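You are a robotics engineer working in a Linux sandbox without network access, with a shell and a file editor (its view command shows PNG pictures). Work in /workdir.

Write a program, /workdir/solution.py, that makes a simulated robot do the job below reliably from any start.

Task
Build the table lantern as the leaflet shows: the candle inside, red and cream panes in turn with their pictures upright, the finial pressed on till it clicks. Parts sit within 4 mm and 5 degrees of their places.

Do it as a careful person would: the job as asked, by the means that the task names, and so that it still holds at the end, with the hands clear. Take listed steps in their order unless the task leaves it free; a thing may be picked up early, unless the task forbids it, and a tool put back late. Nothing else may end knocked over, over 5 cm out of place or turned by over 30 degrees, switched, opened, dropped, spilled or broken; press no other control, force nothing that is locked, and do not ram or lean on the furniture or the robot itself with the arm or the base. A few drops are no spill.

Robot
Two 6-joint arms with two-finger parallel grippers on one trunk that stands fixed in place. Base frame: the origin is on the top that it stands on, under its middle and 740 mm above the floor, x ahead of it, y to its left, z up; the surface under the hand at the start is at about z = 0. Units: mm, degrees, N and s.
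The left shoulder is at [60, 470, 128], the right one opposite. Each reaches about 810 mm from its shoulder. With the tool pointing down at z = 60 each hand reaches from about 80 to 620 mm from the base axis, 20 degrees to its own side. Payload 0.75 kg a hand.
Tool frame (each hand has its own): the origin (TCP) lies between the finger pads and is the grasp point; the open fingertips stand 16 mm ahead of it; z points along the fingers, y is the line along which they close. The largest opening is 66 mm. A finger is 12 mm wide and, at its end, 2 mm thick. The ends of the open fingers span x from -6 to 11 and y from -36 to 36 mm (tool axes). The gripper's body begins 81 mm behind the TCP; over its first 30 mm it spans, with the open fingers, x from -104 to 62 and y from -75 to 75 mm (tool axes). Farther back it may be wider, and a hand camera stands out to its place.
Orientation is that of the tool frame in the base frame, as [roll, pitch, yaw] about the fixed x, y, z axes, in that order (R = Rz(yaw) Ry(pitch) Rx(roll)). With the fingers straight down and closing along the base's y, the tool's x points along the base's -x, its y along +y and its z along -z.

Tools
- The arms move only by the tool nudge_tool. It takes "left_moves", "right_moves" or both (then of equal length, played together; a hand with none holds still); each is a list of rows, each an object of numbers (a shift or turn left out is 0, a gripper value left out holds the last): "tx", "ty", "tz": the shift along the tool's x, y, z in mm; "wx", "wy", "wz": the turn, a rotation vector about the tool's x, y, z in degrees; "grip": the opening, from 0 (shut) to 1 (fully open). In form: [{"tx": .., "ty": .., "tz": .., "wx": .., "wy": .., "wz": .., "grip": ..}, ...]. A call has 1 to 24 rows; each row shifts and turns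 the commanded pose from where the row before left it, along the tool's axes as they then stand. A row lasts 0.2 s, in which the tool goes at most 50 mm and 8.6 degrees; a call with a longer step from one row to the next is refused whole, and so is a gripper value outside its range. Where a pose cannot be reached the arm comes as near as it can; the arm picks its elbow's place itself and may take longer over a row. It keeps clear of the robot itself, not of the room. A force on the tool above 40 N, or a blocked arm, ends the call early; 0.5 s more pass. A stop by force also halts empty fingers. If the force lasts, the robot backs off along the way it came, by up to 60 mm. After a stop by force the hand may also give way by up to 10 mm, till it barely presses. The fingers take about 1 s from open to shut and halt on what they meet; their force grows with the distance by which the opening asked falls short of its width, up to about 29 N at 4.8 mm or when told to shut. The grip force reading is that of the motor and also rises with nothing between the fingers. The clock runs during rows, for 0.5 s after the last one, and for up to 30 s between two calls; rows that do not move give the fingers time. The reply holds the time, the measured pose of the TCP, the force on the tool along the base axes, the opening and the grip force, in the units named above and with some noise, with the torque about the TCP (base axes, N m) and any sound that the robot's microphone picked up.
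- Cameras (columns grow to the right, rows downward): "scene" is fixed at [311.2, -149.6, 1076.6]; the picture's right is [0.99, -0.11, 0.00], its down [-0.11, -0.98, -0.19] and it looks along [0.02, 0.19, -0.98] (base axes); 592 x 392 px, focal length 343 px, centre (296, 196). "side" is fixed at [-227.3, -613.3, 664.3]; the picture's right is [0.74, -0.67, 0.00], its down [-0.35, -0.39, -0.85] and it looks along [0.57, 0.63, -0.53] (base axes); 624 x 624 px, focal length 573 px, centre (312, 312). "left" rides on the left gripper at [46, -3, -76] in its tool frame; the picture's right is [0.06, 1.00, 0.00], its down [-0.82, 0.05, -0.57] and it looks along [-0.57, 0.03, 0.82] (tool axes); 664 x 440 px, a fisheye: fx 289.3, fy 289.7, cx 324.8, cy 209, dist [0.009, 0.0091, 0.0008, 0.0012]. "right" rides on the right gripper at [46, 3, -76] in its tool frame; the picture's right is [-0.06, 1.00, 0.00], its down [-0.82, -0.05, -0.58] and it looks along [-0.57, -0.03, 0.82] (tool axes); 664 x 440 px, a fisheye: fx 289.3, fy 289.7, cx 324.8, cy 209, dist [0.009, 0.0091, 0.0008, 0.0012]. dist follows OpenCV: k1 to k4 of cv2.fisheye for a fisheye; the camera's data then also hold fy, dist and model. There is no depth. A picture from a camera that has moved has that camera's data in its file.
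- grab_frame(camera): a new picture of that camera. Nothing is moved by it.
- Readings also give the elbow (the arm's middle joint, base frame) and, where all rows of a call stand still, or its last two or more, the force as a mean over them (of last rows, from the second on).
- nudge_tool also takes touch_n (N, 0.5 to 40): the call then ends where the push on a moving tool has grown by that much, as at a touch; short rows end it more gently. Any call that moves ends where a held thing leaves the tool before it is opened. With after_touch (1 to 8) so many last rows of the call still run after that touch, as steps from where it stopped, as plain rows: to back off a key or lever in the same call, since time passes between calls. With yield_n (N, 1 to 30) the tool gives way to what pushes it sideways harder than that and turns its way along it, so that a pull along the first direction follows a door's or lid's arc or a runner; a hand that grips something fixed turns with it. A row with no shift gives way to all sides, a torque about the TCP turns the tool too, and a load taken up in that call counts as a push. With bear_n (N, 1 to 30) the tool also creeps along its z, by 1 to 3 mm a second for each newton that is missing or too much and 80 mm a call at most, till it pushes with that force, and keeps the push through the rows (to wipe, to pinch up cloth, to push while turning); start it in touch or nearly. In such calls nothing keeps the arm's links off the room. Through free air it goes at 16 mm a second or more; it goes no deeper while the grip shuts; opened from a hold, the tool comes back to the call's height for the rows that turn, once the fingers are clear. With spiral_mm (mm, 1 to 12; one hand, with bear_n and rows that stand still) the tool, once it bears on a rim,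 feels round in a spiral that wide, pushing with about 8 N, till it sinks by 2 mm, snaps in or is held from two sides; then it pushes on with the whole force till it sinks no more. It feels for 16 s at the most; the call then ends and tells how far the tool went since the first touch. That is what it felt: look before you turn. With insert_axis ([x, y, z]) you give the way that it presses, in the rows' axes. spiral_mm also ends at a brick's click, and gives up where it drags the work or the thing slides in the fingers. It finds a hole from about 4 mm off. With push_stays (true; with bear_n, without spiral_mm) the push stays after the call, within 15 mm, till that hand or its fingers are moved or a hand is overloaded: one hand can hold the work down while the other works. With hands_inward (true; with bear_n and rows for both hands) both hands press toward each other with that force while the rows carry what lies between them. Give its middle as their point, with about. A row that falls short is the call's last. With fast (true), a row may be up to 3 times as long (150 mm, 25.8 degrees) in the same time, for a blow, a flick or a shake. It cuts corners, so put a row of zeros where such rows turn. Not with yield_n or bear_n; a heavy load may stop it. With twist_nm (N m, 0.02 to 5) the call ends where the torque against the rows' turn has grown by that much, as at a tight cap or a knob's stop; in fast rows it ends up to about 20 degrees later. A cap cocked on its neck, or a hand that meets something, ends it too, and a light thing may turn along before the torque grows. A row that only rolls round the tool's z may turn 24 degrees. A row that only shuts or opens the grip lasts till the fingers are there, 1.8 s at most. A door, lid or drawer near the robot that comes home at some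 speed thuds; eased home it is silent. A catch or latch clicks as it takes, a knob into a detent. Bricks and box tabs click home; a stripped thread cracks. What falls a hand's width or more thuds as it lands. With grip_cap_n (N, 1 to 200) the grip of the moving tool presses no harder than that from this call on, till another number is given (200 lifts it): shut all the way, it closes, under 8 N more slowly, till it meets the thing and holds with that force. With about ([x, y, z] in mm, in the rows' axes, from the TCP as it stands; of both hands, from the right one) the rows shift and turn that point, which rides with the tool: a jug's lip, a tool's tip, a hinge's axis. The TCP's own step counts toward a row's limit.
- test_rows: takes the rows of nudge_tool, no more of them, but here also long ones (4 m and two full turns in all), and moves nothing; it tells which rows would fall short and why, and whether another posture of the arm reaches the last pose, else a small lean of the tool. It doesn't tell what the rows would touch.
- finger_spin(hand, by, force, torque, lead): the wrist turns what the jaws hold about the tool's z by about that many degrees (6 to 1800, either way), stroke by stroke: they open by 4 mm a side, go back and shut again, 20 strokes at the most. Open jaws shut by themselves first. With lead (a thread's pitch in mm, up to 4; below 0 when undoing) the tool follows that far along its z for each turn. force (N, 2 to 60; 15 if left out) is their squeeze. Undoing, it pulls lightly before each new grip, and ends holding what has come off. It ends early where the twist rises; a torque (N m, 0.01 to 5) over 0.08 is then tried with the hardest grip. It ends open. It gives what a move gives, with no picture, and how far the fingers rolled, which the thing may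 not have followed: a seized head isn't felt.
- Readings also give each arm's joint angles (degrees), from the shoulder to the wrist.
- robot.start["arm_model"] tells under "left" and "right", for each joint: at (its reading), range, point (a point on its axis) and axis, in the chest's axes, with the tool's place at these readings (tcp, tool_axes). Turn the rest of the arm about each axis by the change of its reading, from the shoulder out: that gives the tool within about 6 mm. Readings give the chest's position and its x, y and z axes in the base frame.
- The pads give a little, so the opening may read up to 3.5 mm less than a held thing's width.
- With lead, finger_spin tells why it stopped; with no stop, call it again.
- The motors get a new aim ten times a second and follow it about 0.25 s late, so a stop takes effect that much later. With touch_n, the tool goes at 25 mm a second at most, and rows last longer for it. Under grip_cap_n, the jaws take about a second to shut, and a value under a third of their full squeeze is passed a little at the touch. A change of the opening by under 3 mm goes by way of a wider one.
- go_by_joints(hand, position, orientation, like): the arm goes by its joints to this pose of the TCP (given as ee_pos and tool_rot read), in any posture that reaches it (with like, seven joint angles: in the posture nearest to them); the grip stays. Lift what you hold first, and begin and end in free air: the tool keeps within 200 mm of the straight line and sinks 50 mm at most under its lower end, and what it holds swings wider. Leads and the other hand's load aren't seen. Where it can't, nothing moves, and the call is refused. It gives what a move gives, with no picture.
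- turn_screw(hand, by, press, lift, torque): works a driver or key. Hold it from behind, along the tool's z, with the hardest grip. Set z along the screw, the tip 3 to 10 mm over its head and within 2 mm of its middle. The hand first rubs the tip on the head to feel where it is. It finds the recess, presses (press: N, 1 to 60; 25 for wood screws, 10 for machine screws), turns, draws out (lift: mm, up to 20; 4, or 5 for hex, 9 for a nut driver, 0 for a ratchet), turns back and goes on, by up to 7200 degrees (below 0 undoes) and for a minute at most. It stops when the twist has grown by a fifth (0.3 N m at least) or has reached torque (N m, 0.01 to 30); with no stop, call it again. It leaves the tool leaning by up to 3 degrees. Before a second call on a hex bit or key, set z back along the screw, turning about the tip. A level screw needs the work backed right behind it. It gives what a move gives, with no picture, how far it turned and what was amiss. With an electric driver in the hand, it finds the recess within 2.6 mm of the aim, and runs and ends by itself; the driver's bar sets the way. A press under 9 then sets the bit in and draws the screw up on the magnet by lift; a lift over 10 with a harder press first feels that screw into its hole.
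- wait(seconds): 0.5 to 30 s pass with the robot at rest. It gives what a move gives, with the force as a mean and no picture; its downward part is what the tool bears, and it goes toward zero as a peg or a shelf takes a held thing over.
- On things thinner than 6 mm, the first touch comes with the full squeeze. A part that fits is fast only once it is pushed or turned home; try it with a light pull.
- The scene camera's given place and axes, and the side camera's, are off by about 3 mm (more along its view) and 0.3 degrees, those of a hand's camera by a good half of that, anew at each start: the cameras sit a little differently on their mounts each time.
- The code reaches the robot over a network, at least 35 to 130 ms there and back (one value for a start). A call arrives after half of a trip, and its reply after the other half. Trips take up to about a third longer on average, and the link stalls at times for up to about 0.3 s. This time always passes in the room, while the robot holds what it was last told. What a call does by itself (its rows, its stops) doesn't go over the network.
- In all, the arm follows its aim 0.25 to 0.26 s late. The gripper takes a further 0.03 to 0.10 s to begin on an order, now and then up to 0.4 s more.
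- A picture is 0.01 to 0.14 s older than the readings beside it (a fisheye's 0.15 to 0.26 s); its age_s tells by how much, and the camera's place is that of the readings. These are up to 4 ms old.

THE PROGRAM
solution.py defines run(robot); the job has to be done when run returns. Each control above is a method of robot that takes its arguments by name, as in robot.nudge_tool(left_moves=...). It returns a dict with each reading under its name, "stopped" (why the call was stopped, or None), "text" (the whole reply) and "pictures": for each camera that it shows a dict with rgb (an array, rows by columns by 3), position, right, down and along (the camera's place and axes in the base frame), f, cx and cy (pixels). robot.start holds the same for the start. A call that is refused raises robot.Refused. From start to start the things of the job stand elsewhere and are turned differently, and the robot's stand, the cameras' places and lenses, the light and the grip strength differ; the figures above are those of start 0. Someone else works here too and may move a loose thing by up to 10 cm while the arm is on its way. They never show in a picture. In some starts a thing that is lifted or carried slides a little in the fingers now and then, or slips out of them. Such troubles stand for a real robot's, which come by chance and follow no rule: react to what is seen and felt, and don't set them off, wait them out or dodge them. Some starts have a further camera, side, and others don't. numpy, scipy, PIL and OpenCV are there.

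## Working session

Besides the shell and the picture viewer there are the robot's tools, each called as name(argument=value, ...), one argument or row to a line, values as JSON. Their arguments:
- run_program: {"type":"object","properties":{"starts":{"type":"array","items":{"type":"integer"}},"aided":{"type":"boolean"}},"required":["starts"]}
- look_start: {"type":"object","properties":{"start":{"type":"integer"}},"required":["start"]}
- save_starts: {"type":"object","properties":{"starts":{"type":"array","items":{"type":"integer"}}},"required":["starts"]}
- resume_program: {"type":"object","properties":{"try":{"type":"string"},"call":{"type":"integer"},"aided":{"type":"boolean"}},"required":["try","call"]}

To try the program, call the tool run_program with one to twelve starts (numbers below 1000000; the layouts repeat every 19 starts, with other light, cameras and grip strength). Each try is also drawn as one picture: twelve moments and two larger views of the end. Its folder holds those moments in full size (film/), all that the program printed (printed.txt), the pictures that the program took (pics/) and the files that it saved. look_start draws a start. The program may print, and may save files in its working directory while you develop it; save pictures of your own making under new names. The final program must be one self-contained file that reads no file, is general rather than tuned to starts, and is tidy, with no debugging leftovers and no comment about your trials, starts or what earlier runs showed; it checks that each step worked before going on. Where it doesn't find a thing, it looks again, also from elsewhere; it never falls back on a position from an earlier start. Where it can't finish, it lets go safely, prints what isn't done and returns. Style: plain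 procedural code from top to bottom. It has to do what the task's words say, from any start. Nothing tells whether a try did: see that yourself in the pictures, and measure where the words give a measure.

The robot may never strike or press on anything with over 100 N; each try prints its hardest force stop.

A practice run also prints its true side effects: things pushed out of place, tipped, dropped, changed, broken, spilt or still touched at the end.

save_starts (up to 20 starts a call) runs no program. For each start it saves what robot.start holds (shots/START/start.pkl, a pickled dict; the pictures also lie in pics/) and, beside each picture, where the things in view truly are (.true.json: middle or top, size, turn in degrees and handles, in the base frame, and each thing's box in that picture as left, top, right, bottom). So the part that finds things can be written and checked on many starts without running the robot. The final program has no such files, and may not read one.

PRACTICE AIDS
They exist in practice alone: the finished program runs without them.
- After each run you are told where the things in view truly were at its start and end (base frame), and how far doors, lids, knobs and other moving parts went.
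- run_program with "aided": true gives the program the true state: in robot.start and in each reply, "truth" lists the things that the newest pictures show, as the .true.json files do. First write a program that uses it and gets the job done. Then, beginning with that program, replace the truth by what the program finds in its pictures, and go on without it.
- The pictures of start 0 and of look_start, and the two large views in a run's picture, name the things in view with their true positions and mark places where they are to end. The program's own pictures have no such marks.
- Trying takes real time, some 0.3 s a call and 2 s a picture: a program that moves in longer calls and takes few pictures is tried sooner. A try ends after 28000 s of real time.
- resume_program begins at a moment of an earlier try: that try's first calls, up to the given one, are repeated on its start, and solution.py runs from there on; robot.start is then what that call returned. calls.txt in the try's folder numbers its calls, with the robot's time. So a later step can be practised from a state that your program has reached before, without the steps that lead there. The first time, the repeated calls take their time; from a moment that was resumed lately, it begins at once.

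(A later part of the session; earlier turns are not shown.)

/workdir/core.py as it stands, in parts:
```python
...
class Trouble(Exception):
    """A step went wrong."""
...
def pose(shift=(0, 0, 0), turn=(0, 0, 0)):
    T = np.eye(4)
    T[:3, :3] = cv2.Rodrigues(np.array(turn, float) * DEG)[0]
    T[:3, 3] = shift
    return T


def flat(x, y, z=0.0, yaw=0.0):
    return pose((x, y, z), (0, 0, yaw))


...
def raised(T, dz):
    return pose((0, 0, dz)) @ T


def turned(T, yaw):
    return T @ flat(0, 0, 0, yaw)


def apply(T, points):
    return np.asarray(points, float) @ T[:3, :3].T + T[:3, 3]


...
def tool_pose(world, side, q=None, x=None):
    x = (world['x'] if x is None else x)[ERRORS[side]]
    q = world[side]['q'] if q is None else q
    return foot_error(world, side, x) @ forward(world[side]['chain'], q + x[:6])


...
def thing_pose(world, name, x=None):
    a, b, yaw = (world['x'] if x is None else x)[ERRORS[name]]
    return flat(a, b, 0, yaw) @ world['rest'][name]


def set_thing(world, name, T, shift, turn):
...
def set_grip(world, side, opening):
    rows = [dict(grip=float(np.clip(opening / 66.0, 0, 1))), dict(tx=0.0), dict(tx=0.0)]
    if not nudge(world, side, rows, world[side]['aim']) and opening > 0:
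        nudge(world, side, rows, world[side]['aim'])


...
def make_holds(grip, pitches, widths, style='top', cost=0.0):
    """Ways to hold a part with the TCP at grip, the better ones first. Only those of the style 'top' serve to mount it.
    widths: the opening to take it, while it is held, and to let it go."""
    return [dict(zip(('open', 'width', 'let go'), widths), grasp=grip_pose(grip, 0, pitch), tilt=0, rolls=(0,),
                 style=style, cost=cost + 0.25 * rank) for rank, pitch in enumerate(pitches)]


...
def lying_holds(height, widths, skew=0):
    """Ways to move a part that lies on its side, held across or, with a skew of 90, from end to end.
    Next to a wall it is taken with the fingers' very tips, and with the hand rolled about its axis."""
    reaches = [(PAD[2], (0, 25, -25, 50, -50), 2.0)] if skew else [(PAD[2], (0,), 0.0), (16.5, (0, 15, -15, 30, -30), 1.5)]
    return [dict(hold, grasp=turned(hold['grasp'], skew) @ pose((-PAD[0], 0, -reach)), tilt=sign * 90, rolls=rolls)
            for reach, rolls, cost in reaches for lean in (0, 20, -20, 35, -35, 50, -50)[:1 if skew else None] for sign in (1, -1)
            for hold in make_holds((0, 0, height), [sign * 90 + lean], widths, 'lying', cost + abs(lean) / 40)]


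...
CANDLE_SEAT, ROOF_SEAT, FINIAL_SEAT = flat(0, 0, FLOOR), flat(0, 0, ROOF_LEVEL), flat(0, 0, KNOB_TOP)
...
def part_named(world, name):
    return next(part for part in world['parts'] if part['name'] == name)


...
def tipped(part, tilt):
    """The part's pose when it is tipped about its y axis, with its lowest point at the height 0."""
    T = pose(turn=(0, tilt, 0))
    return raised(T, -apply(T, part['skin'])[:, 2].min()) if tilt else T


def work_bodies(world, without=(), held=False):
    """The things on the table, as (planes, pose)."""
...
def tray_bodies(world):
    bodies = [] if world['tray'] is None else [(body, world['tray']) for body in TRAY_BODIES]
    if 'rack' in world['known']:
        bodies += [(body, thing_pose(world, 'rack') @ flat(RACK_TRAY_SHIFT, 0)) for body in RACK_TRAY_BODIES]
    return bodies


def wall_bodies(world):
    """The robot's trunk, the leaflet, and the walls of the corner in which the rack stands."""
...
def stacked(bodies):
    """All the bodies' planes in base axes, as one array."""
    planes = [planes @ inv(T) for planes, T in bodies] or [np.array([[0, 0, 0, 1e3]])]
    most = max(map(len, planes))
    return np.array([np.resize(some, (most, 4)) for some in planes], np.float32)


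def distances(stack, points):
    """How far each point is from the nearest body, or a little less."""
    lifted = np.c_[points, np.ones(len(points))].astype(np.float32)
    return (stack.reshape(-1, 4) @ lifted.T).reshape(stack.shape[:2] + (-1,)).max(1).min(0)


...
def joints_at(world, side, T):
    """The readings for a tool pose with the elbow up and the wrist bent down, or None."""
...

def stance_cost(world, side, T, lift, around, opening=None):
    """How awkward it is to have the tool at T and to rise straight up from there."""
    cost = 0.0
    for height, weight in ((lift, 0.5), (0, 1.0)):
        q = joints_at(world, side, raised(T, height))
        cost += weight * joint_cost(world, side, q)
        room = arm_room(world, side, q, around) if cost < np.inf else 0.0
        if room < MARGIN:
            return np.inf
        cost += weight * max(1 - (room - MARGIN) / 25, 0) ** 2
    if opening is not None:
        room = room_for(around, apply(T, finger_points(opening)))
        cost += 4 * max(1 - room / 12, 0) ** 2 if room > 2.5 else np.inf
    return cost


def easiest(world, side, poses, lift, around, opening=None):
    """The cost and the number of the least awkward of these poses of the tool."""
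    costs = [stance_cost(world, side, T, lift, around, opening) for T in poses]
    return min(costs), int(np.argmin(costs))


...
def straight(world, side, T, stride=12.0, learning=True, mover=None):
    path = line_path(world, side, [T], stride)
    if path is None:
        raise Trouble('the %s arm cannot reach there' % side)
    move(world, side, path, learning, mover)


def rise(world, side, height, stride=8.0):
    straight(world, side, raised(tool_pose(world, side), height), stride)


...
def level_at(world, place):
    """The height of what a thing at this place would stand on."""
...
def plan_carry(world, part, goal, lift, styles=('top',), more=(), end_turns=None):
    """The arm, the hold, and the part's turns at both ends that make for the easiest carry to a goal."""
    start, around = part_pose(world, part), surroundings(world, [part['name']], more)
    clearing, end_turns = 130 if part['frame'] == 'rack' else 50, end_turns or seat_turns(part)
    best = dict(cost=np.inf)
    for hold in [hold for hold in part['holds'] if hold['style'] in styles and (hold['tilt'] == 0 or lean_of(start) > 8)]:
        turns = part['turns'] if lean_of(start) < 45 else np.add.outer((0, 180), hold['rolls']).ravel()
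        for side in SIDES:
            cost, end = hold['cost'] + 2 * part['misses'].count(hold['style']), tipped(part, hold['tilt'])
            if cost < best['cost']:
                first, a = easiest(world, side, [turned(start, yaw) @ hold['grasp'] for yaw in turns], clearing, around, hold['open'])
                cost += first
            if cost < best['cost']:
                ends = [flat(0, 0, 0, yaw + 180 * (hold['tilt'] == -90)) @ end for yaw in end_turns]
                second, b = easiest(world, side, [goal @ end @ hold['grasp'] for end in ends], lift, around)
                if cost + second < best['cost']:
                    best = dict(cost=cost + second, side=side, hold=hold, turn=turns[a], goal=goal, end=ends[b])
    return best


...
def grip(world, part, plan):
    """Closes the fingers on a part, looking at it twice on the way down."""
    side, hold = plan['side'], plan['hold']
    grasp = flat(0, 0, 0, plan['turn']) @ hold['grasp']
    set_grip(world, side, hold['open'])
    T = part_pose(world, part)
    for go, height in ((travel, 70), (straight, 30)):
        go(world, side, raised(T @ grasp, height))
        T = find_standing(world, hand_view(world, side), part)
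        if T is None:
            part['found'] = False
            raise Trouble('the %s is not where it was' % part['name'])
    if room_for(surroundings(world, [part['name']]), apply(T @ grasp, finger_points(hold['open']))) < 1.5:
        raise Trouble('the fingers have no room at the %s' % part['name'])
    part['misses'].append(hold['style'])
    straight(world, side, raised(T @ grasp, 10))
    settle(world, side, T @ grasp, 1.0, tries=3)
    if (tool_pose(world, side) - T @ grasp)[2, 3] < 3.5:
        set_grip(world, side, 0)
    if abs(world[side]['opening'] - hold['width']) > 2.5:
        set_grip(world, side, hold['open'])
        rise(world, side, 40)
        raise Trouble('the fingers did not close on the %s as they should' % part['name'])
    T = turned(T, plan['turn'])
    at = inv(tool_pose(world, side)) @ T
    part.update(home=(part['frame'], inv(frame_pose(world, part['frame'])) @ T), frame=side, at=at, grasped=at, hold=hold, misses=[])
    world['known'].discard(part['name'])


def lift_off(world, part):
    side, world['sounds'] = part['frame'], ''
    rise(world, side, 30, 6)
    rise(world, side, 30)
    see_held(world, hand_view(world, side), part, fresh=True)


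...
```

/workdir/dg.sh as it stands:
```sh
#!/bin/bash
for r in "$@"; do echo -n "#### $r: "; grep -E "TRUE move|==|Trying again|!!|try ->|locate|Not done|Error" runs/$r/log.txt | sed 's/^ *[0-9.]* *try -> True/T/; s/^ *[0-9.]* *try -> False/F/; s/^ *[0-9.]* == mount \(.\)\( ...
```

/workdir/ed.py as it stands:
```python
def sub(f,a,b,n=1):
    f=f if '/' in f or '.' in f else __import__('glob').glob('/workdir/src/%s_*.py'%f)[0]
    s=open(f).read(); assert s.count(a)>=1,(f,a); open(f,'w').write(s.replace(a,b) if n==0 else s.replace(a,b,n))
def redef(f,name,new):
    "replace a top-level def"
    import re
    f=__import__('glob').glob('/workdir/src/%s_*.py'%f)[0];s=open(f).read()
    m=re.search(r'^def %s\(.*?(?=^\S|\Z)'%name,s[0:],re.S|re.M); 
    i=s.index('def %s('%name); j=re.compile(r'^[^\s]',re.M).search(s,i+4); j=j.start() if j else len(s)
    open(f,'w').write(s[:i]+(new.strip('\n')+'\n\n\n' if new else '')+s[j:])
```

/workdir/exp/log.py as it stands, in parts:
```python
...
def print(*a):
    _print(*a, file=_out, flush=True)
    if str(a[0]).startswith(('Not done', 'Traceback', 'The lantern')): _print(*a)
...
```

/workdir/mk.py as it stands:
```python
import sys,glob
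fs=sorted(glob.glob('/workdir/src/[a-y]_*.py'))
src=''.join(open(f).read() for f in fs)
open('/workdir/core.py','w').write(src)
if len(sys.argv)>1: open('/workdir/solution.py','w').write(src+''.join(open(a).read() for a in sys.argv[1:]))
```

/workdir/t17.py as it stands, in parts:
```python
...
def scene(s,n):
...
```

run_program(
  starts=[4,9,10,11,15,17],
  aided=true,
)

```text
start 4: the program ran to its end; ended at 1117 s after 776 calls; force stops 0; side effects: none; picture: runs/024_start4/film.png
truly, at the start (base frame, mm): lantern plinth middle [367.0, 33.0, 13.0], turned -64.0 degrees; battery candle middle [164.0, 56.0, 38.0], turned 98.0 degrees; lantern post middle [291.0, 422.0, 69.0], turned -90.0 degrees; red pane middle [396.0, 400.0, 62.0], turned -90.0 degrees; lantern post middle [291.0, 377.0, 69.0], turned -90.0 degrees; cream pane middle [486.0, 400.0, 62.0], turned -90.0 degrees; lantern post middle [291.0, 332.0, 69.0], turned -90.0 degrees; red pane middle [396.0, 310.0, 62.0], turned -90.0 degrees; lantern post middle [291.0, 287.0, 69.0], turned -90.0 degrees; cream pane middle [486.0, 310.0, 62.0], turned -90.0 degrees; lantern post middle [291.0, 242.0, 69.0], turned -90.0 degrees; red pane middle [396.0, 220.0, 62.0], turned -90.0 degrees; lantern post middle [291.0, 197.0, 69.0], turned -90.0 degrees; cream pane middle [486.0, 220.0, 62.0], turned -90.0 degrees; lantern roof middle [425.0, -219.0, 41.0], turned 100.0 degrees; brass finial middle [201.0, -138.0, 20.0], turned 74.0 degrees
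truly, at the end (base frame, mm): lantern plinth middle [286.0, 34.0, 13.0], turned -64.0 degrees; battery candle middle [285.0, 35.0, 48.0], turned 94.0 degrees; lantern post middle [257.0, 94.0, 76.0], turned 131.0 degrees; red pane middle [239.0, 66.0, 67.0], turned -124.0 degrees; lantern post middle [220.0, 39.0, 76.0], turned 131.0 degrees; cream pane middle [290.0, 91.0, 67.0], turned 176.0 degrees; lantern post middle [323.0, 89.0, 76.0], turned 161.0 degrees; red pane middle [339.0, 61.0, 67.0], turned -64.0 degrees; lantern post middle [249.0, -21.0, 76.0], turned -95.0 degrees; cream pane middle [236.0, 11.0, 67.0], turned 116.0 degrees; lantern post middle [352.0, 30.0, 76.0], turned -123.0 degrees; red pane middle [282.0, -23.0, 67.0], turned 176.0 degrees; lantern post middle [315.0, -25.0, 76.0], turned -113.0 degrees; cream pane middle [333.0, 2.0, 67.0], turned -124.0 degrees; lantern roof middle [286.0, 34.0, 162.0], turned 116.0 degrees; brass finial middle [262.0, -69.0, 12.0], turned -75.0 degrees
Not done: neither arm can move the finial. Not in place: finial.

start 9: the program ran to its end; ended at 1370 s after 945 calls; force stops 0; side effects: none; picture: runs/024_start9/film.png
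truly, at the start (base frame, mm): lantern plinth middle [272.0, -28.0, 13.0], turned -81.0 degrees; battery candle middle [56.0, -157.0, 38.0], turned -116.0 degrees; lantern post middle [141.0, 372.0, 69.0], turned -90.0 degrees; red pane middle [246.0, 350.0, 62.0], turned -90.0 degrees; lantern post middle [141.0, 327.0, 69.0], turned -90.0 degrees; cream pane middle [336.0, 350.0, 62.0], turned -90.0 degrees; lantern post middle [141.0, 282.0, 69.0], turned -90.0 degrees; red pane middle [246.0, 260.0, 62.0], turned -90.0 degrees; lantern post middle [141.0, 237.0, 69.0], turned -90.0 degrees; cream pane middle [336.0, 260.0, 62.0], turned -90.0 degrees; lantern post middle [141.0, 192.0, 69.0], turned -90.0 degrees; red pane middle [246.0, 170.0, 62.0], turned -90.0 degrees; lantern post middle [141.0, 147.0, 69.0], turned -90.0 degrees; cream pane middle [336.0, 170.0, 62.0], turned -90.0 degrees; lantern roof middle [273.0, -280.0, 41.0], turned -90.0 degrees; brass finial middle [81.0, -48.0, 20.0], turned 145.0 degrees
truly, at the end (base frame, mm): lantern plinth middle [232.0, 21.0, 13.0], turned -81.0 degrees; battery candle middle [231.0, 21.0, 48.0], turned -168.0 degrees; lantern post middle [221.0, 86.0, 76.0], turned -37.0 degrees; red pane middle [196.0, 64.0, 67.0], turned 39.0 degrees; lantern post middle [170.0, 44.0, 76.0], turned 24.0 degrees; cream pane middle [253.0, 76.0, 67.0], turned 159.0 degrees; lantern post middle [283.0, 62.0, 76.0], turned 39.0 degrees; red pane middle [291.0, 31.0, 67.0], turned 99.0 degrees; lantern post middle [181.0, -21.0, 76.0], turned 24.0 degrees; cream pane middle [176.0, 11.0, 67.0], turned -81.0 degrees; lantern post middle [294.0, -3.0, 76.0], turned -21.0 degrees; red pane middle [210.0, -35.0, 67.0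], turned -21.0 degrees; lantern post middle [242.0, -45.0, 76.0], turned 9.0 degrees; cream pane middle [268.0, -24.0, 67.0], turned -141.0 degrees; lantern roof middle [232.0, 20.0, 162.0], turned -21.0 degrees; brass finial middle [232.0, 20.0, 204.0], turned 84.0 degrees
The lantern is built.

start 10: the program ran to its end; ended at 1068 s after 779 calls; force stops 0; side effects: none; picture: runs/024_start10/film.png
truly, at the start (base frame, mm): lantern plinth middle [385.0, 3.0, 13.0], turned 87.0 degrees; battery candle middle [122.0, -240.0, 38.0], turned 74.0 degrees; lantern post middle [241.0, 372.0, 69.0], turned -90.0 degrees; red pane middle [346.0, 350.0, 62.0], turned -90.0 degrees; lantern post middle [241.0, 327.0, 69.0], turned -90.0 degrees; cream pane middle [436.0, 350.0, 62.0], turned -90.0 degrees; lantern post middle [241.0, 282.0, 69.0], turned -90.0 degrees; red pane middle [346.0, 260.0, 62.0], turned -90.0 degrees; lantern post middle [241.0, 237.0, 69.0], turned -90.0 degrees; cream pane middle [436.0, 260.0, 62.0], turned -90.0 degrees; lantern post middle [241.0, 192.0, 69.0], turned -90.0 degrees; red pane middle [346.0, 170.0, 62.0], turned -90.0 degrees; lantern post middle [241.0, 147.0, 69.0], turned -90.0 degrees; cream pane middle [436.0, 170.0, 62.0], turned -90.0 degrees; lantern roof middle [375.0, -347.0, 41.0], turned 179.0 degrees; brass finial middle [158.0, 43.0, 20.0], turned -41.0 degrees
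truly, at the end (base frame, mm): lantern plinth middle [220.0, 17.0, 13.0], turned 85.0 degrees; battery candle middle [219.0, 17.0, 48.0], turned -141.0 degrees; lantern post middle [225.0, 83.0, 76.0], turned -34.0 degrees; red pane middle [251.0, 62.0, 67.0], turned 145.0 degrees; lantern post middle [166.0, 54.0, 76.0], turned -34.0 degrees; cream pane middle [196.0, 67.0, 67.0], turned -155.0 degrees; lantern post middle [280.0, 46.0, 76.0], turned -19.0 degrees; red pane middle [161.0, 22.0, 67.0], turned -95.0 degrees; lantern post middle [161.0, -11.0, 76.0], turned -34.0 degrees; lantern post middle [274.0, -20.0, 76.0], turned -154.0 degrees; red pane middle [244.0, -35.0, 67.0], turned -155.0 degrees; lantern post middle [215.0, -49.0, 76.0], turned -123.0 degrees; cream pane middle [188.0, -30.0, 67.0], turned 145.0 degrees; lantern roof middle [220.0, 17.0, 162.0], turned -154.0 degrees; brass finial middle [220.0, 17.0, 204.0], turned -71.0 degrees; roof tray middle [324.0, -292.0, 7.0], turned -88.0 degrees
The lantern is built.

start 11: the program ran to its end; ended at 1041 s after 745 calls; force stops 0; side effects: none; picture: runs/024_start11/film.png
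truly, at the start (base frame, mm): lantern plinth middle [173.0, 41.0, 13.0], turned -29.0 degrees; battery candle middle [239.0, -129.0, 43.0], turned -109.0 degrees; lantern post middle [241.0, 422.0, 69.0], turned -90.0 degrees; red pane middle [346.0, 400.0, 62.0], turned -90.0 degrees; lantern post middle [241.0, 377.0, 69.0], turned -90.0 degrees; cream pane middle [436.0, 400.0, 62.0], turned -90.0 degrees; lantern post middle [241.0, 332.0, 69.0], turned -90.0 degrees; red pane middle [346.0, 310.0, 62.0], turned -90.0 degrees; lantern post middle [241.0, 287.0, 69.0], turned -90.0 degrees; cream pane middle [436.0, 310.0, 62.0], turned -90.0 degrees; lantern post middle [241.0, 242.0, 69.0], turned -90.0 degrees; red pane middle [346.0, 220.0, 62.0], turned -90.0 degrees; lantern post middle [241.0, 197.0, 69.0], turned -90.0 degrees; cream pane middle [436.0, 220.0, 62.0], turned -90.0 degrees; lantern roof middle [373.0, -230.0, 41.0], turned -90.0 degrees; brass finial middle [11.0, -154.0, 20.0], turned 60.0 degrees
truly, at the end (base frame, mm): lantern plinth middle [173.0, 41.0, 13.0], turned -29.0 degrees; battery candle middle [173.0, 41.0, 48.0], turned -92.0 degrees; lantern post middle [172.0, 107.0, 76.0], turned -59.0 degrees; red pane middle [201.0, 91.0, 67.0], turned 151.0 degrees; lantern post middle [115.0, 72.0, 76.0], turned -64.0 degrees; cream pane middle [144.0, 87.0, 67.0], turned -149.0 degrees; lantern post middle [230.0, 75.0, 76.0], turned -29.0 degrees; red pane middle [114.0, 39.0, 67.0], turned 91.0 degrees; lantern post middle [117.0, 7.0, 76.0], turned 70.0 degrees; cream pane middle [230.0, 42.0, 67.0], turned -89.0 degrees; lantern post middle [231.0, 10.0, 76.0], turned -134.0 degrees; red pane middle [204.0, -10.0, 67.0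], turned -149.0 degrees; lantern post middle [175.0, -25.0, 76.0], turned -102.0 degrees; cream pane middle [146.0, -9.0, 67.0], turned 151.0 degrees; lantern roof middle [173.0, 40.0, 162.0], turned -29.0 degrees; brass finial middle [173.0, 40.0, 204.0], turned 157.0 degrees
The lantern is built.

start 15: the program ran to its end; ended at 1127 s after 781 calls; force stops 0; side effects: none; picture: runs/024_start15/film.png
truly, at the start (base frame, mm): lantern plinth middle [263.0, 35.0, 13.0], turned 100.0 degrees; battery candle middle [185.0, -327.0, 43.0], turned 40.0 degrees; lantern post middle [191.0, 422.0, 69.0], turned -90.0 degrees; red pane middle [296.0, 400.0, 62.0], turned -90.0 degrees; lantern post middle [191.0, 377.0, 69.0], turned -90.0 degrees; cream pane middle [386.0, 400.0, 62.0], turned -90.0 degrees; lantern post middle [191.0, 332.0, 69.0], turned -90.0 degrees; red pane middle [296.0, 310.0, 62.0], turned -90.0 degrees; lantern post middle [191.0, 287.0, 69.0], turned -90.0 degrees; cream pane middle [386.0, 310.0, 62.0], turned -90.0 degrees; lantern post middle [191.0, 242.0, 69.0], turned -90.0 degrees; red pane middle [296.0, 220.0, 62.0], turned -90.0 degrees; lantern post middle [191.0, 197.0, 69.0], turned -90.0 degrees; cream pane middle [386.0, 220.0, 62.0], turned -90.0 degrees; lantern roof middle [327.0, -275.0, 41.0], turned 86.0 degrees; brass finial middle [96.0, -104.0, 20.0], turned 140.0 degrees
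truly, at the end (base frame, mm): lantern plinth middle [263.0, 35.0, 13.0], turned 100.0 degrees; battery candle middle [264.0, 35.0, 48.0], turned 170.0 degrees; lantern post middle [252.0, 100.0, 76.0], turned -35.0 degrees; red pane middle [227.0, 79.0, 67.0], turned -140.0 degrees; lantern post middle [201.0, 58.0, 76.0], turned -35.0 degrees; cream pane middle [283.0, 89.0, 67.0], turned 160.0 degrees; lantern post middle [314.0, 77.0, 76.0], turned -5.0 degrees; red pane middle [322.0, 45.0, 67.0], turned -80.0 degrees; lantern post middle [212.0, -7.0, 76.0], turned -5.0 degrees; cream pane middle [207.0, 26.0, 67.0], turned -80.0 degrees; lantern post middle [325.0, 12.0, 76.0], turned -21.0 degrees; red pane middle [243.0, -21.0, 67.0], turned -20.0 degrees; lantern post middle [274.0, -30.0, 76.0], turned -5.0 degrees; cream pane middle [300.0, -9.0, 67.0], turned -140.0 degrees; lantern roof middle [264.0, 34.0, 162.0], turned 100.0 degrees; brass finial middle [264.0, 34.0, 204.0], turned -29.0 degrees
The lantern is built.

start 17: the program ran to its end; ended at 1147 s after 787 calls; force stops 0; side effects: none; picture: runs/024_start17/film.png
truly, at the start (base frame, mm): lantern plinth middle [186.0, 14.0, 13.0], turned -175.0 degrees; battery candle middle [348.0, 37.0, 38.0], turned -66.0 degrees; lantern post middle [191.0, 372.0, 69.0], turned -90.0 degrees; red pane middle [296.0, 350.0, 62.0], turned -90.0 degrees; lantern post middle [191.0, 327.0, 69.0], turned -90.0 degrees; cream pane middle [386.0, 350.0, 62.0], turned -90.0 degrees; lantern post middle [191.0, 282.0, 69.0], turned -90.0 degrees; red pane middle [296.0, 260.0, 62.0], turned -90.0 degrees; lantern post middle [191.0, 237.0, 69.0], turned -90.0 degrees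; cream pane middle [386.0, 260.0, 62.0], turned -90.0 degrees; lantern post middle [191.0, 192.0, 69.0], turned -90.0 degrees; red pane middle [296.0, 170.0, 62.0], turned -90.0 degrees; lantern post middle [191.0, 147.0, 69.0], turned -90.0 degrees; cream pane middle [386.0, 170.0, 62.0], turned -90.0 degrees; lantern roof middle [323.0, -280.0, 41.0], turned -90.0 degrees; brass finial middle [81.0, -129.0, 20.0], turned 168.0 degrees
truly, at the end (base frame, mm): lantern plinth middle [186.0, 14.0, 13.0], turned -175.0 degrees; battery candle middle [186.0, 14.0, 48.0], turned -61.0 degrees; lantern post middle [148.0, 68.0, 76.0], turned -40.0 degrees; red pane middle [133.0, 39.0, 67.0], turned -115.0 degrees; lantern post middle [214.0, 74.0, 76.0], turned 5.0 degrees; cream pane middle [182.0, 68.0, 67.0], turned -175.0 degrees; lantern post middle [121.0, 9.0, 76.0], turned -100.0 degrees; red pane middle [235.0, 47.0, 67.0], turned -55.0 degrees; lantern post middle [252.0, 19.0, 76.0], turned 5.0 degrees; cream pane middle [139.0, -19.0, 67.0], turned 125.0 degrees; lantern post middle [158.0, -46.0, 76.0], turned -41.0 degrees; red pane middle [191.0, -45.0, 67.0], turned 5.0 degrees; lantern post middle [224.0, -40.0, 76.0], turned -70.0 degrees; cream pane middle [238.0, -11.0, 67.0], turned -115.0 degrees; lantern roof middle [187.0, 13.0, 162.0], turned -55.0 degrees; brass finial middle [187.0, 13.0, 204.0], turned -168.0 degrees
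The lantern is built.
```

```bash
cd /workdir; ./dg.sh $(cd runs; ls -d 024*) | cut -c1-900; for r in runs/024*; do echo "## $r"; awk '/== mount finial/{f=1} f' $r/log.txt | grep -E " plan |Trying|Not done|loose|snap|sits off|try ->" | sed 's/^ *//; s/array//g; s/  */ /g' | cut -c1-120 | uniq | head -24; done
```

```text
#### 024_start10: Lpl Lro Lfi Lca 72.7 == set_aside finial Lfi 120.2 TRUE move brass finial [86.0, 155.0, 62.0] -101.0 -> [86.0, 157.0, 20.0] -101.0 0 156.4 TRUE move lantern plinth [385.0, 3.0, 13.0] 87.0 -> [220.0, 17.0, 13.0] 85.0 0 ca:T Lfi re:T re:T re:T cr:T cr:FT cr:FT po:T po:T po:T po:T po:T po:T ro:T 913.9 TRUE move lantern roof [217.0, 17.0, 167.0] -154.0 -> [219.0, 17.0, 162.0] -154.0 0 fi:<the finial slipped out of the fingers.> fi:Lfi 948.1 TRUE move brass finial [87.0, 160.0, 76.0] -102.0 -> [-13.0, 155.0, 12.0] -55.0 90 951.3 == set_aside finial Lfi 996.7 TRUE move brass finial [-5.0, 181.0, 62.0] 170.0 -> [-16.0, 175.0, 20.0] 172.0 0 T 1047.9 TRUE move brass finial [219.0, 18.0, 208.0] -72.0 -> [220.0, 18.0, 205.0] -71.0 0 snap 
#### 024_start11: Lpl Lro Lfi Lca ca:FFT Lfi re:T re:T re:T cr:T cr:T cr:T po:T po:T po:T po:T po:T po:T ro:T fi:<the finial slipped out of the fingers.> fi:Lfi 913.6 TRUE move brass finial [9.0, -152.0, 86.0] 66.0 -> [7.0, -149.0, 12.0] 130.0 90 916.8 == set_aside finial Lfi 959.7 TRUE move brass finial [10.0, -165.0, 61.0] -86.0 -> [0.0, -161.0, 20.0] -83.0 0 T 1012.5 TRUE move brass finial [172.0, 40.0, 210.0] 158.0 -> [173.0, 41.0, 205.0] 157.0 0 snap 
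#### 024_start15: Lpl Lro Lfi Lca ca:FT 140.5 TRUE move battery candle [264.0, 36.0, 52.0] 170.0 -> [264.0, 35.0, 48.0] 170.0 0 Lfi re:T re:FT re:T cr:T cr:T cr:FT po:T po:FT po:T po:FF <the post 4 does not go into its place.> po:T po:T po:T ro:T fi:<the finial slipped out of the fingers.> fi:Lfi 990.6 TRUE move brass finial [98.0, -100.0, 70.0] 140.0 -> [48.0, -117.0, 11.0] -91.0 103 993.8 == set_aside finial Lfi 1038.8 TRUE move brass finial [16.0, -170.0, 61.0] -85.0 -> [4.0, -162.0, 20.0] -83.0 0 T 1095.2 TRUE move brass finial [263.0, 34.0, 209.0] -28.0 -> [263.0, 34.0, 205.0] -29.0 0 snap 
#### 024_start17: Lpl Lro Lfi Lca ca:T Lfi re:T re:T re:T cr:T cr:FT cr:T po:FT po:T po:T po:FT po:T po:T ro:T fi:<the finial slipped out of the fingers.> fi:Lfi 960.0 TRUE move brass finial [83.0, -127.0, 87.0] 168.0 -> [2.0, -109.0, 12.0] 74.0 90 963.4 == set_aside finial Lfi 1013.8 TRUE move brass finial [-34.0, -208.0, 52.0] -160.0 -> [-32.0, -205.0, 12.0] -160.0 90 1017.0 == set_aside finial Lfi 1061.0 TRUE move brass finial [-31.0, -208.0, 62.0] -40.0 -> [-25.0, -205.0, 20.0] -38.0 0 T 1116.7 TRUE move brass finial [187.0, 13.0, 208.0] -168.0 -> [187.0, 13.0, 205.0] -168.0 0 snap 
#### 024_start4: Lpl Lro Lfi Lca 111.4 TRUE move lantern plinth [367.0, 33.0, 13.0] -64.0 -> [286.0, 34.0, 13.0] -64.0 0 ca:T Lfi re:FT re:T re:T cr:T cr:FFT cr:FT po:FT po:T po:FT po:T po:T po:T ro:T fi:<the finial slipped out of the fingers.> fi:Lfi 993.7 TRUE move brass finial [201.0, -139.0, 87.0] 76.0 -> [262.0, -69.0, 12.0] -75.0 90 996.9 == set_aside finial <neither arm can move the finial.> fi:Lfi 1013.9 == set_aside finial <neither arm can move the finial.> fi:Lfi 1032.5 == set_aside finial <neither arm can move the finial.> fi:Lfi 1051.1 == set_aside finial <neither arm can move the finial.>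 fi:Lfi 1068.7 == set_aside finial <neither arm can move the finial.> fi:Lfi 1086.3 == set_aside finial <neither arm can move the finial.> fi:Lfi 1104.0 == set_aside finial Not done:neither arm can move the finial. Not in place:finial. 
#### 024_start9: Lpl Lro Lfi Lca 108.9 TRUE move lantern plinth [272.0, -28.0, 13.0] -81.0 -> [232.0, 21.0, 13.0] -81.0 0 ca:T Lfi 165.2 == set_aside finial Lfi 228.3 TRUE move brass finial [33.0, -166.0, 56.0] -50.0 -> [30.0, -164.0, 20.0] -50.0 0 re:FFT re:T re:T cr:FT cr:FFFF <the cream pane 1 does not go into its place.> cr:T cr:FFFT po:T po:T po:T po:T po:T po:FF <the post 6 does not go into its place.> po:T ro:T fi:<the finial slipped out of the fingers.> fi:Lfi 1230.0 TRUE move brass finial [30.0, -167.0, 84.0] -50.0 -> [113.0, -92.0, 12.0] -48.0 90 1233.6 == set_aside finial Lfi 1287.6 TRUE move brass finial [38.0, -169.0, 60.0] 10.0 -> [27.0, -164.0, 20.0] 7.0 0 T 1342.8 TRUE move brass finial [232.0, 19.0, 209.0] 83.0 -> [232.0, 20.0, 205.0] 84.0 0 snap 
## runs/024_start10
913.9 plan finial 0.16 left top 0.0 10 0 255.0 -165
Trying again: the finial slipped out of the fingers.
loose finial (([ 5.81, 164.61, 8.25]), ([-0.82, -0.56, 0.08]))
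951.3 plan finial 2.46 left side 0.5 70 27 0 15
loose finial (([-13.32, 173.87, -4.19]), ([0., 0., 1.]))
999.7 plan finial 0.06 left top 0.0 10 0 165.0 -165
1043.0 try -> True
finial sits off by [ 0.12 0.24 2.12 -0.1 -0.36 0.01]
1047.9 plan finial 0.80 left ball 0.8 10 0 0.0 0
1061.4 !! None | snap [[2.9, -9.4, 5.4], [-0.9, 0.0, 0.6]] [16.7, 49.9]
## runs/024_start11
876.2 plan finial 0.11 right top 0.0 10 0 0.0 -15
Trying again: the finial slipped out of the fingers.
loose finial (([ 27.69, -137.74, 12.3 ]), ([-0.75, -0.66, -0.01]))
916.8 plan finial 1.87 right side 0.5 60 -27 180 165
loose finial (([ 6.09, -163.62, 2.32]), ([0., 0., 1.]))
962.7 plan finial 0.11 right top 0.0 10 0 195.0 -15
1007.0 try -> True
finial sits off by [ 0.8 -0.06 1.7 0.26 0.02 -0. ]
1012.5 plan finial 0.80 left ball 0.8 10 0 195.0 -165
1033.4 !! None | snap [[2.5, -9.9, 5.1], [2.1, 1.4, 1.7]] [16.8, 35.9]
## runs/024_start15
940.5 plan finial 0.28 left top 0.0 10 0 225.0 -120
Trying again: the finial slipped out of the fingers.
loose finial (([ 33.92, -120.32, 16.13]), ([ 0.97, 0.06, -0.22]))
993.8 plan finial 2.85 right side 0.5 70 27 0 -15
loose finial (([ 8.86, -164.02, 1.83]), ([0., 0., 1.]))
1042.1 plan finial 0.50 right top 0.25 20 0 15.0 30
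1090.3 try -> True
finial sits off by [ 0.66 -0.03 1.65 -0.03 -0.09 0. ]
1095.2 plan finial 0.80 left ball 0.8 10 0 210.0 -150
1119.4 !! None | snap [[5.6, -9.7, 7.4], [-0.4, 0.1, -0.4]] [16.8, 35.8]
## runs/024_start17
925.2 plan finial 0.81 right top 0.0 10 0 90.0 15
Trying again: the finial slipped out of the fingers.
loose finial (([ -20.62, -104.89, 13.29]), ([ 0.96, -0.27, -0.01]))
963.4 plan finial 2.06 right lying 1.5 90 90 15 110
loose finial (([ -28.76, -224.04, 12.25]), ([-0.34, 0.94, -0.02]))
1017.0 plan finial 1.84 right side 0.5 70 27 0 -150
loose finial (([ -28.91, -206.31, 1.23]), ([0., 0., 1.]))
1064.2 plan finial 0.13 right top 0.0 10 0 210.0 15
1111.8 try -> True
finial sits off by [ 0.36 -0.21 1.64 0.15 0.06 -0.01]
1116.7 plan finial 0.80 left ball 0.8 10 0 195.0 -165
1140.1 !! None | snap [[3.7, -11.3, 6.4], [1.6, -0.1, 0.4]] [16.8, 36.3]
## runs/024_start4
960.9 plan finial 0.64 right top 0.25 20 0 15.0 15
Trying again: the finial slipped out of the fingers.
loose finial (([238.25, -71.46, 11.65]), ([ 0.96, 0.27, -0. ]))
Trying again: neither arm can move the finial.
loose finial (([238.08, -71.37, 12.04]), ([ 0.96, 0.27, -0.01]))
Trying again: neither arm can move the finial.
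loose finial (([237.9 , -70.97, 12.15]), ([ 0.96, 0.27, -0.01]))
Trying again: neither arm can move the finial.
loose finial (([238.08, -70.92, 11.91]), ([ 0.97, 0.26, -0.01]))
Trying again: neither arm can move the finial.
loose finial (([237.8 , -71.07, 12.28]), ([ 0.96, 0.28, -0. ]))
Trying again: neither arm can move the finial.
loose finial (([237.91, -71.02, 11.73]), ([ 0.96, 0.27, -0.01]))
Trying again: neither arm can move the finial.
loose finial (([237.88, -70.79, 12.16]), ([ 0.96, 0.26, -0.01]))
Not done: neither arm can move the finial. Not in place: finial.
## runs/024_start9
1189.7 plan finial 0.07 right top 0.0 10 0 0.0 30
Trying again: the finial slipped out of the fingers.
loose finial (([127.1 , -79.86, 12.2 ]), ([-0.75, -0.66, 0. ]))
1233.6 plan finial 2.45 right side 0.5 70 27 0 -15
loose finial (([ 26.78, -164.31, 1.43]), ([0., 0., 1.]))
1290.8 plan finial 0.07 right top 0.0 10 0 0.0 30
1338.0 try -> True
finial sits off by [ 0.62 0.05 2.15 -0.06 0.01 0.01]
1342.8 plan finial 0.80 left ball 0.8 10 0 210.0 -150
1363.5 !! None | snap [[4.3, -9.1, 5.1], [2.7, 0.2, 0.0]] [16.8, 36.3]
```

```bash
cd /workdir && cp -r src bak/src_024 && cat > e6.py <<'EOF'
from ed import *
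sub('a','''def turned(T, yaw):''','''def backed(T, distance, slant):
    """The tool's pose T drawn back: straight up or, if slant, along the fingers."""
    return T @ pose((0, 0, -distance)) if slant else raised(T, distance)


def turned(T, yaw):''')
sub('i','''def stance_cost(world, side, T, lift, around, opening=None):
    """How awkward it is to have the tool at T and to rise straight up from there."""''','''def stance_cost(world, side, T, lift, around, opening=None, slant=False):
    """How awkward it is to have the tool at T and to draw it back from there."""''')
sub('i',"q = joints_at(world, side, raised(T, height))","q = joints_at(world, side, backed(T, height, slant))")
sub('i','''def easiest(world, side, poses, lift, around, opening=None):''','''def easiest(world, side, poses, lift, around, opening=None, slant=False):''')
sub('i',"stance_cost(world, side, T, lift, around, opening) for T in poses","stance_cost(world, side, T, lift, around, opening, slant) for T in poses")
sub('h',"tilt=0, rolls=(0,),\n                 style=style,","tilt=0, rolls=(0,), slant=False,\n                 style=style,")
sub('h',"tilt=sign * 90, rolls=rolls)","tilt=sign * 90, rolls=rolls, slant=True)")
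sub('h',"(0, 25, -25, 50, -50), 2.0)]","(0, 20, -20, 32, -32, 44, -44), 2.0)]")
sub('k',"""                first, a = easiest(world, side, [turned(start, yaw) @ hold['grasp'] for yaw in turns], clearing, around, hold['open'])
""","""                grasps = [turned(start, yaw) @ hold['grasp'] for yaw in turns]
                first, a = easiest(world, side, grasps, clearing, around, hold['open'], hold['slant'])
""")
sub('k',"go(world, side, raised(T @ grasp, height))","go(world, side, backed(T @ grasp, height, hold['slant']))")
sub('k',"    straight(world, side, raised(T @ grasp, 10))\n","    straight(world, side, backed(T @ grasp, 10, hold['slant']))\n")
sub('k',"""        set_grip(world, side, hold['open'])
        rise(world, side, 40)
""","""        set_grip(world, side, hold['open'])
        rise(world, side, 40, slant=hold['slant'])
""")
sub('k',"""    rise(world, side, 30, 6)
    rise(world, side, 30)
""","""    for stride in (6, 8):
        rise(world, side, 30, stride, part['hold']['slant'])
""")
sub('i',"""def rise(world, side, height, stride=8.0):
    straight(world, side, raised(tool_pose(world, side), height), stride)""","""def rise(world, side, height, stride=8.0, slant=False):
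    straight(world, side, backed(tool_pose(world, side), height, slant), stride)""")
EOF
python3 e6.py && python3 mk.py && cat > t18.py <<'EOF'
import sys;sys.argv=['',1,0]
exec(open('t17.py').read())
rng=np.random.default_rng(3)
def g(w,p,plan): got.update(plan);raise Trouble('ok')
core.grip=g
for s in (4,0,1,9,12,15,17):
  w,L=scene(s,'finial');p=part_named(w,'finial');P=thing_pose(w,'plinth')
  A=stacked(work_bodies(w,['finial'])+tray_bodies(w)+wall_bodies(w));out=[]
  for k in range(5):
    if s==4 and k==0:
        set_thing(w,'plinth',flat(286,34,0,-64),1,1);set_thing(w,'roof',thing_pose(w,'plinth')@ROOF_SEAT,1,1);T=flat(238,-71,0,15.5)@tipped(p,90)
    else:
      while 1:
        b=rng.uniform(-200,10);T=flat(*P[:2,3],0,b)@flat(rng.uniform(88,108),0,0,90*rng.choice([-1,1])+rng.normal()*20)@flat(-19,0)@tipped(p,90)
        if 0<distances(A,apply(T,p['skin'])).min()<8 and level_at(w,T[:2,3])==0: break
    p['at']=T;p['found']=True
    r=plan_carry(w,p,flat(330,-290,5),50,('side','lying'))
    out.append('%s %s'%(T[:2,3].round(),'NONE' if r['cost']==np.inf else '%.1f/%s%.1f/%d'%(r['cost'],r['hold']['style'][0],r['hold']['cost'],r['turn'])))
  print(s,P[:2,3].round(),*out,sep=' | ',flush=True)
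EOF
timeout 550 python3 t18.py
```

```text
bad 0
4 | [280.  40.] | [238. -71.] 5.4/l2.0/32 | [183.  25.] NONE | [351. -24.] NONE | [373.  66.] NONE | [321. -52.] NONE
0 | [250.  20.] | [161.  60.] NONE | [300. -54.] NONE | [337.  15.] NONE | [281. -68.] NONE | [334. -58.] NONE
1 | [235.  20.] | [136.   6.] NONE | [336.   1.] NONE | [337.  -1.] NONE | [142.  -3.] NONE | [268. -61.] NONE
9 | [235.  20.] | [140.  66.] NONE | [210. -63.] NONE | [239. -76.] NONE | [342.  -6.] NONE | [135. -28.] NONE
12 | [280.  45.] | [216. -18.] NONE | [318. -46.] NONE | [295. -49.] NONE | [202. -28.] 5.5/l2.4/195 | [192.  46.] NONE
15 | [263.  35.] | [166.   7.] NONE | [357.  32.] NONE | [173.  68.] NONE | [159.  63.] NONE | [165.   1.] NONE
17 | [186.  14.] | [254. -44.] NONE | [275. -34.] NONE | [76.  2.] NONE | [249. -58.] NONE | [84. 56.] NONE
```

```bash
cd /workdir && ls && wc -l src/* && ls runs | tail -30 && cat mk.py && cat dg.sh
```

```text
bak
cal.py
core.py
core_v018.py
dev.py
dg.sh
dv.py
e1.py
e2.py
e3.py
e4.py
e5.py
e6.py
ed.py
exp
f1.py
f2.py
f3.py
f4.py
f5.py
lay.py
lg.py
lib0.py
mk.py
mont.py
o1.txt
o2.txt
off.py
pics
runs
shots
solution.py
src
st1.py
st2.py
st3.py
st4.py
start0
t1.py
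t10.py
t11.py
t12.py
t13.py
t14.py
t15.py
t16.py
t17.py
t18.py
t19.py
t2.py
t20.py
t21.py
t22.py
t3.py
t4.py
t5.py
t6.py
t7.py
t8.py
t9.py
tune.py
v
   123 src/a_geom.py
    68 src/b_cam.py
   174 src/c_fit.py
   173 src/d_parts.py
    72 src/e_kin.py
   224 src/f_arm.py
   105 src/g_find.py
   207 src/h_room.py
   204 src/i_plan.py
   362 src/j_look.py
   574 src/k_job.py
  2286 total
020_start195
020_start196
020_start197
020_start198
020_start199
020_start200
020_start201
021_start106
021_start15
021_start190
021_start193
021_start197
021_start198
022_start1
022_start14
022_start16
022_start4
022_start6
023_start1
023_start16
023_start18
023_start4
023_start6
023_start9
024_start10
024_start11
024_start15
024_start17
024_start4
024_start9
import sys,glob
fs=sorted(glob.glob('/workdir/src/[a-y]_*.py'))
src=''.join(open(f).read() for f in fs)
open('/workdir/core.py','w').write(src)
if len(sys.argv)>1: open('/workdir/solution.py','w').write(src+''.join(open(a).read() for a in sys.argv[1:]))
#!/bin/bash
for r in "$@"; do echo -n "#### $r: "; grep -E "TRUE move|==|Trying again|!!|try ->|locate|Not done|Error" runs/$r/log.txt | sed 's/^ *[0-9.]* *try -> True/T/; s/^ *[0-9.]* *try -> False/F/; s/^ *[0-9.]* == mount \(.\)\(.\).*/\1\2:/; s/^ *[0-9.]* !! None | snap.*/snap/; s/^ *[0-9.]* locate \(..\).*/L\1/; s/^Trying again: \(.*\)/<\1>/' | tr '\n' ' ' | sed 's/  */ /g; s/: /:/g; s/\([TF]\) \([TF]\)/\1\2/g;s/\([TF]\) \([TF]\)/\1\2/g'; echo; done
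```

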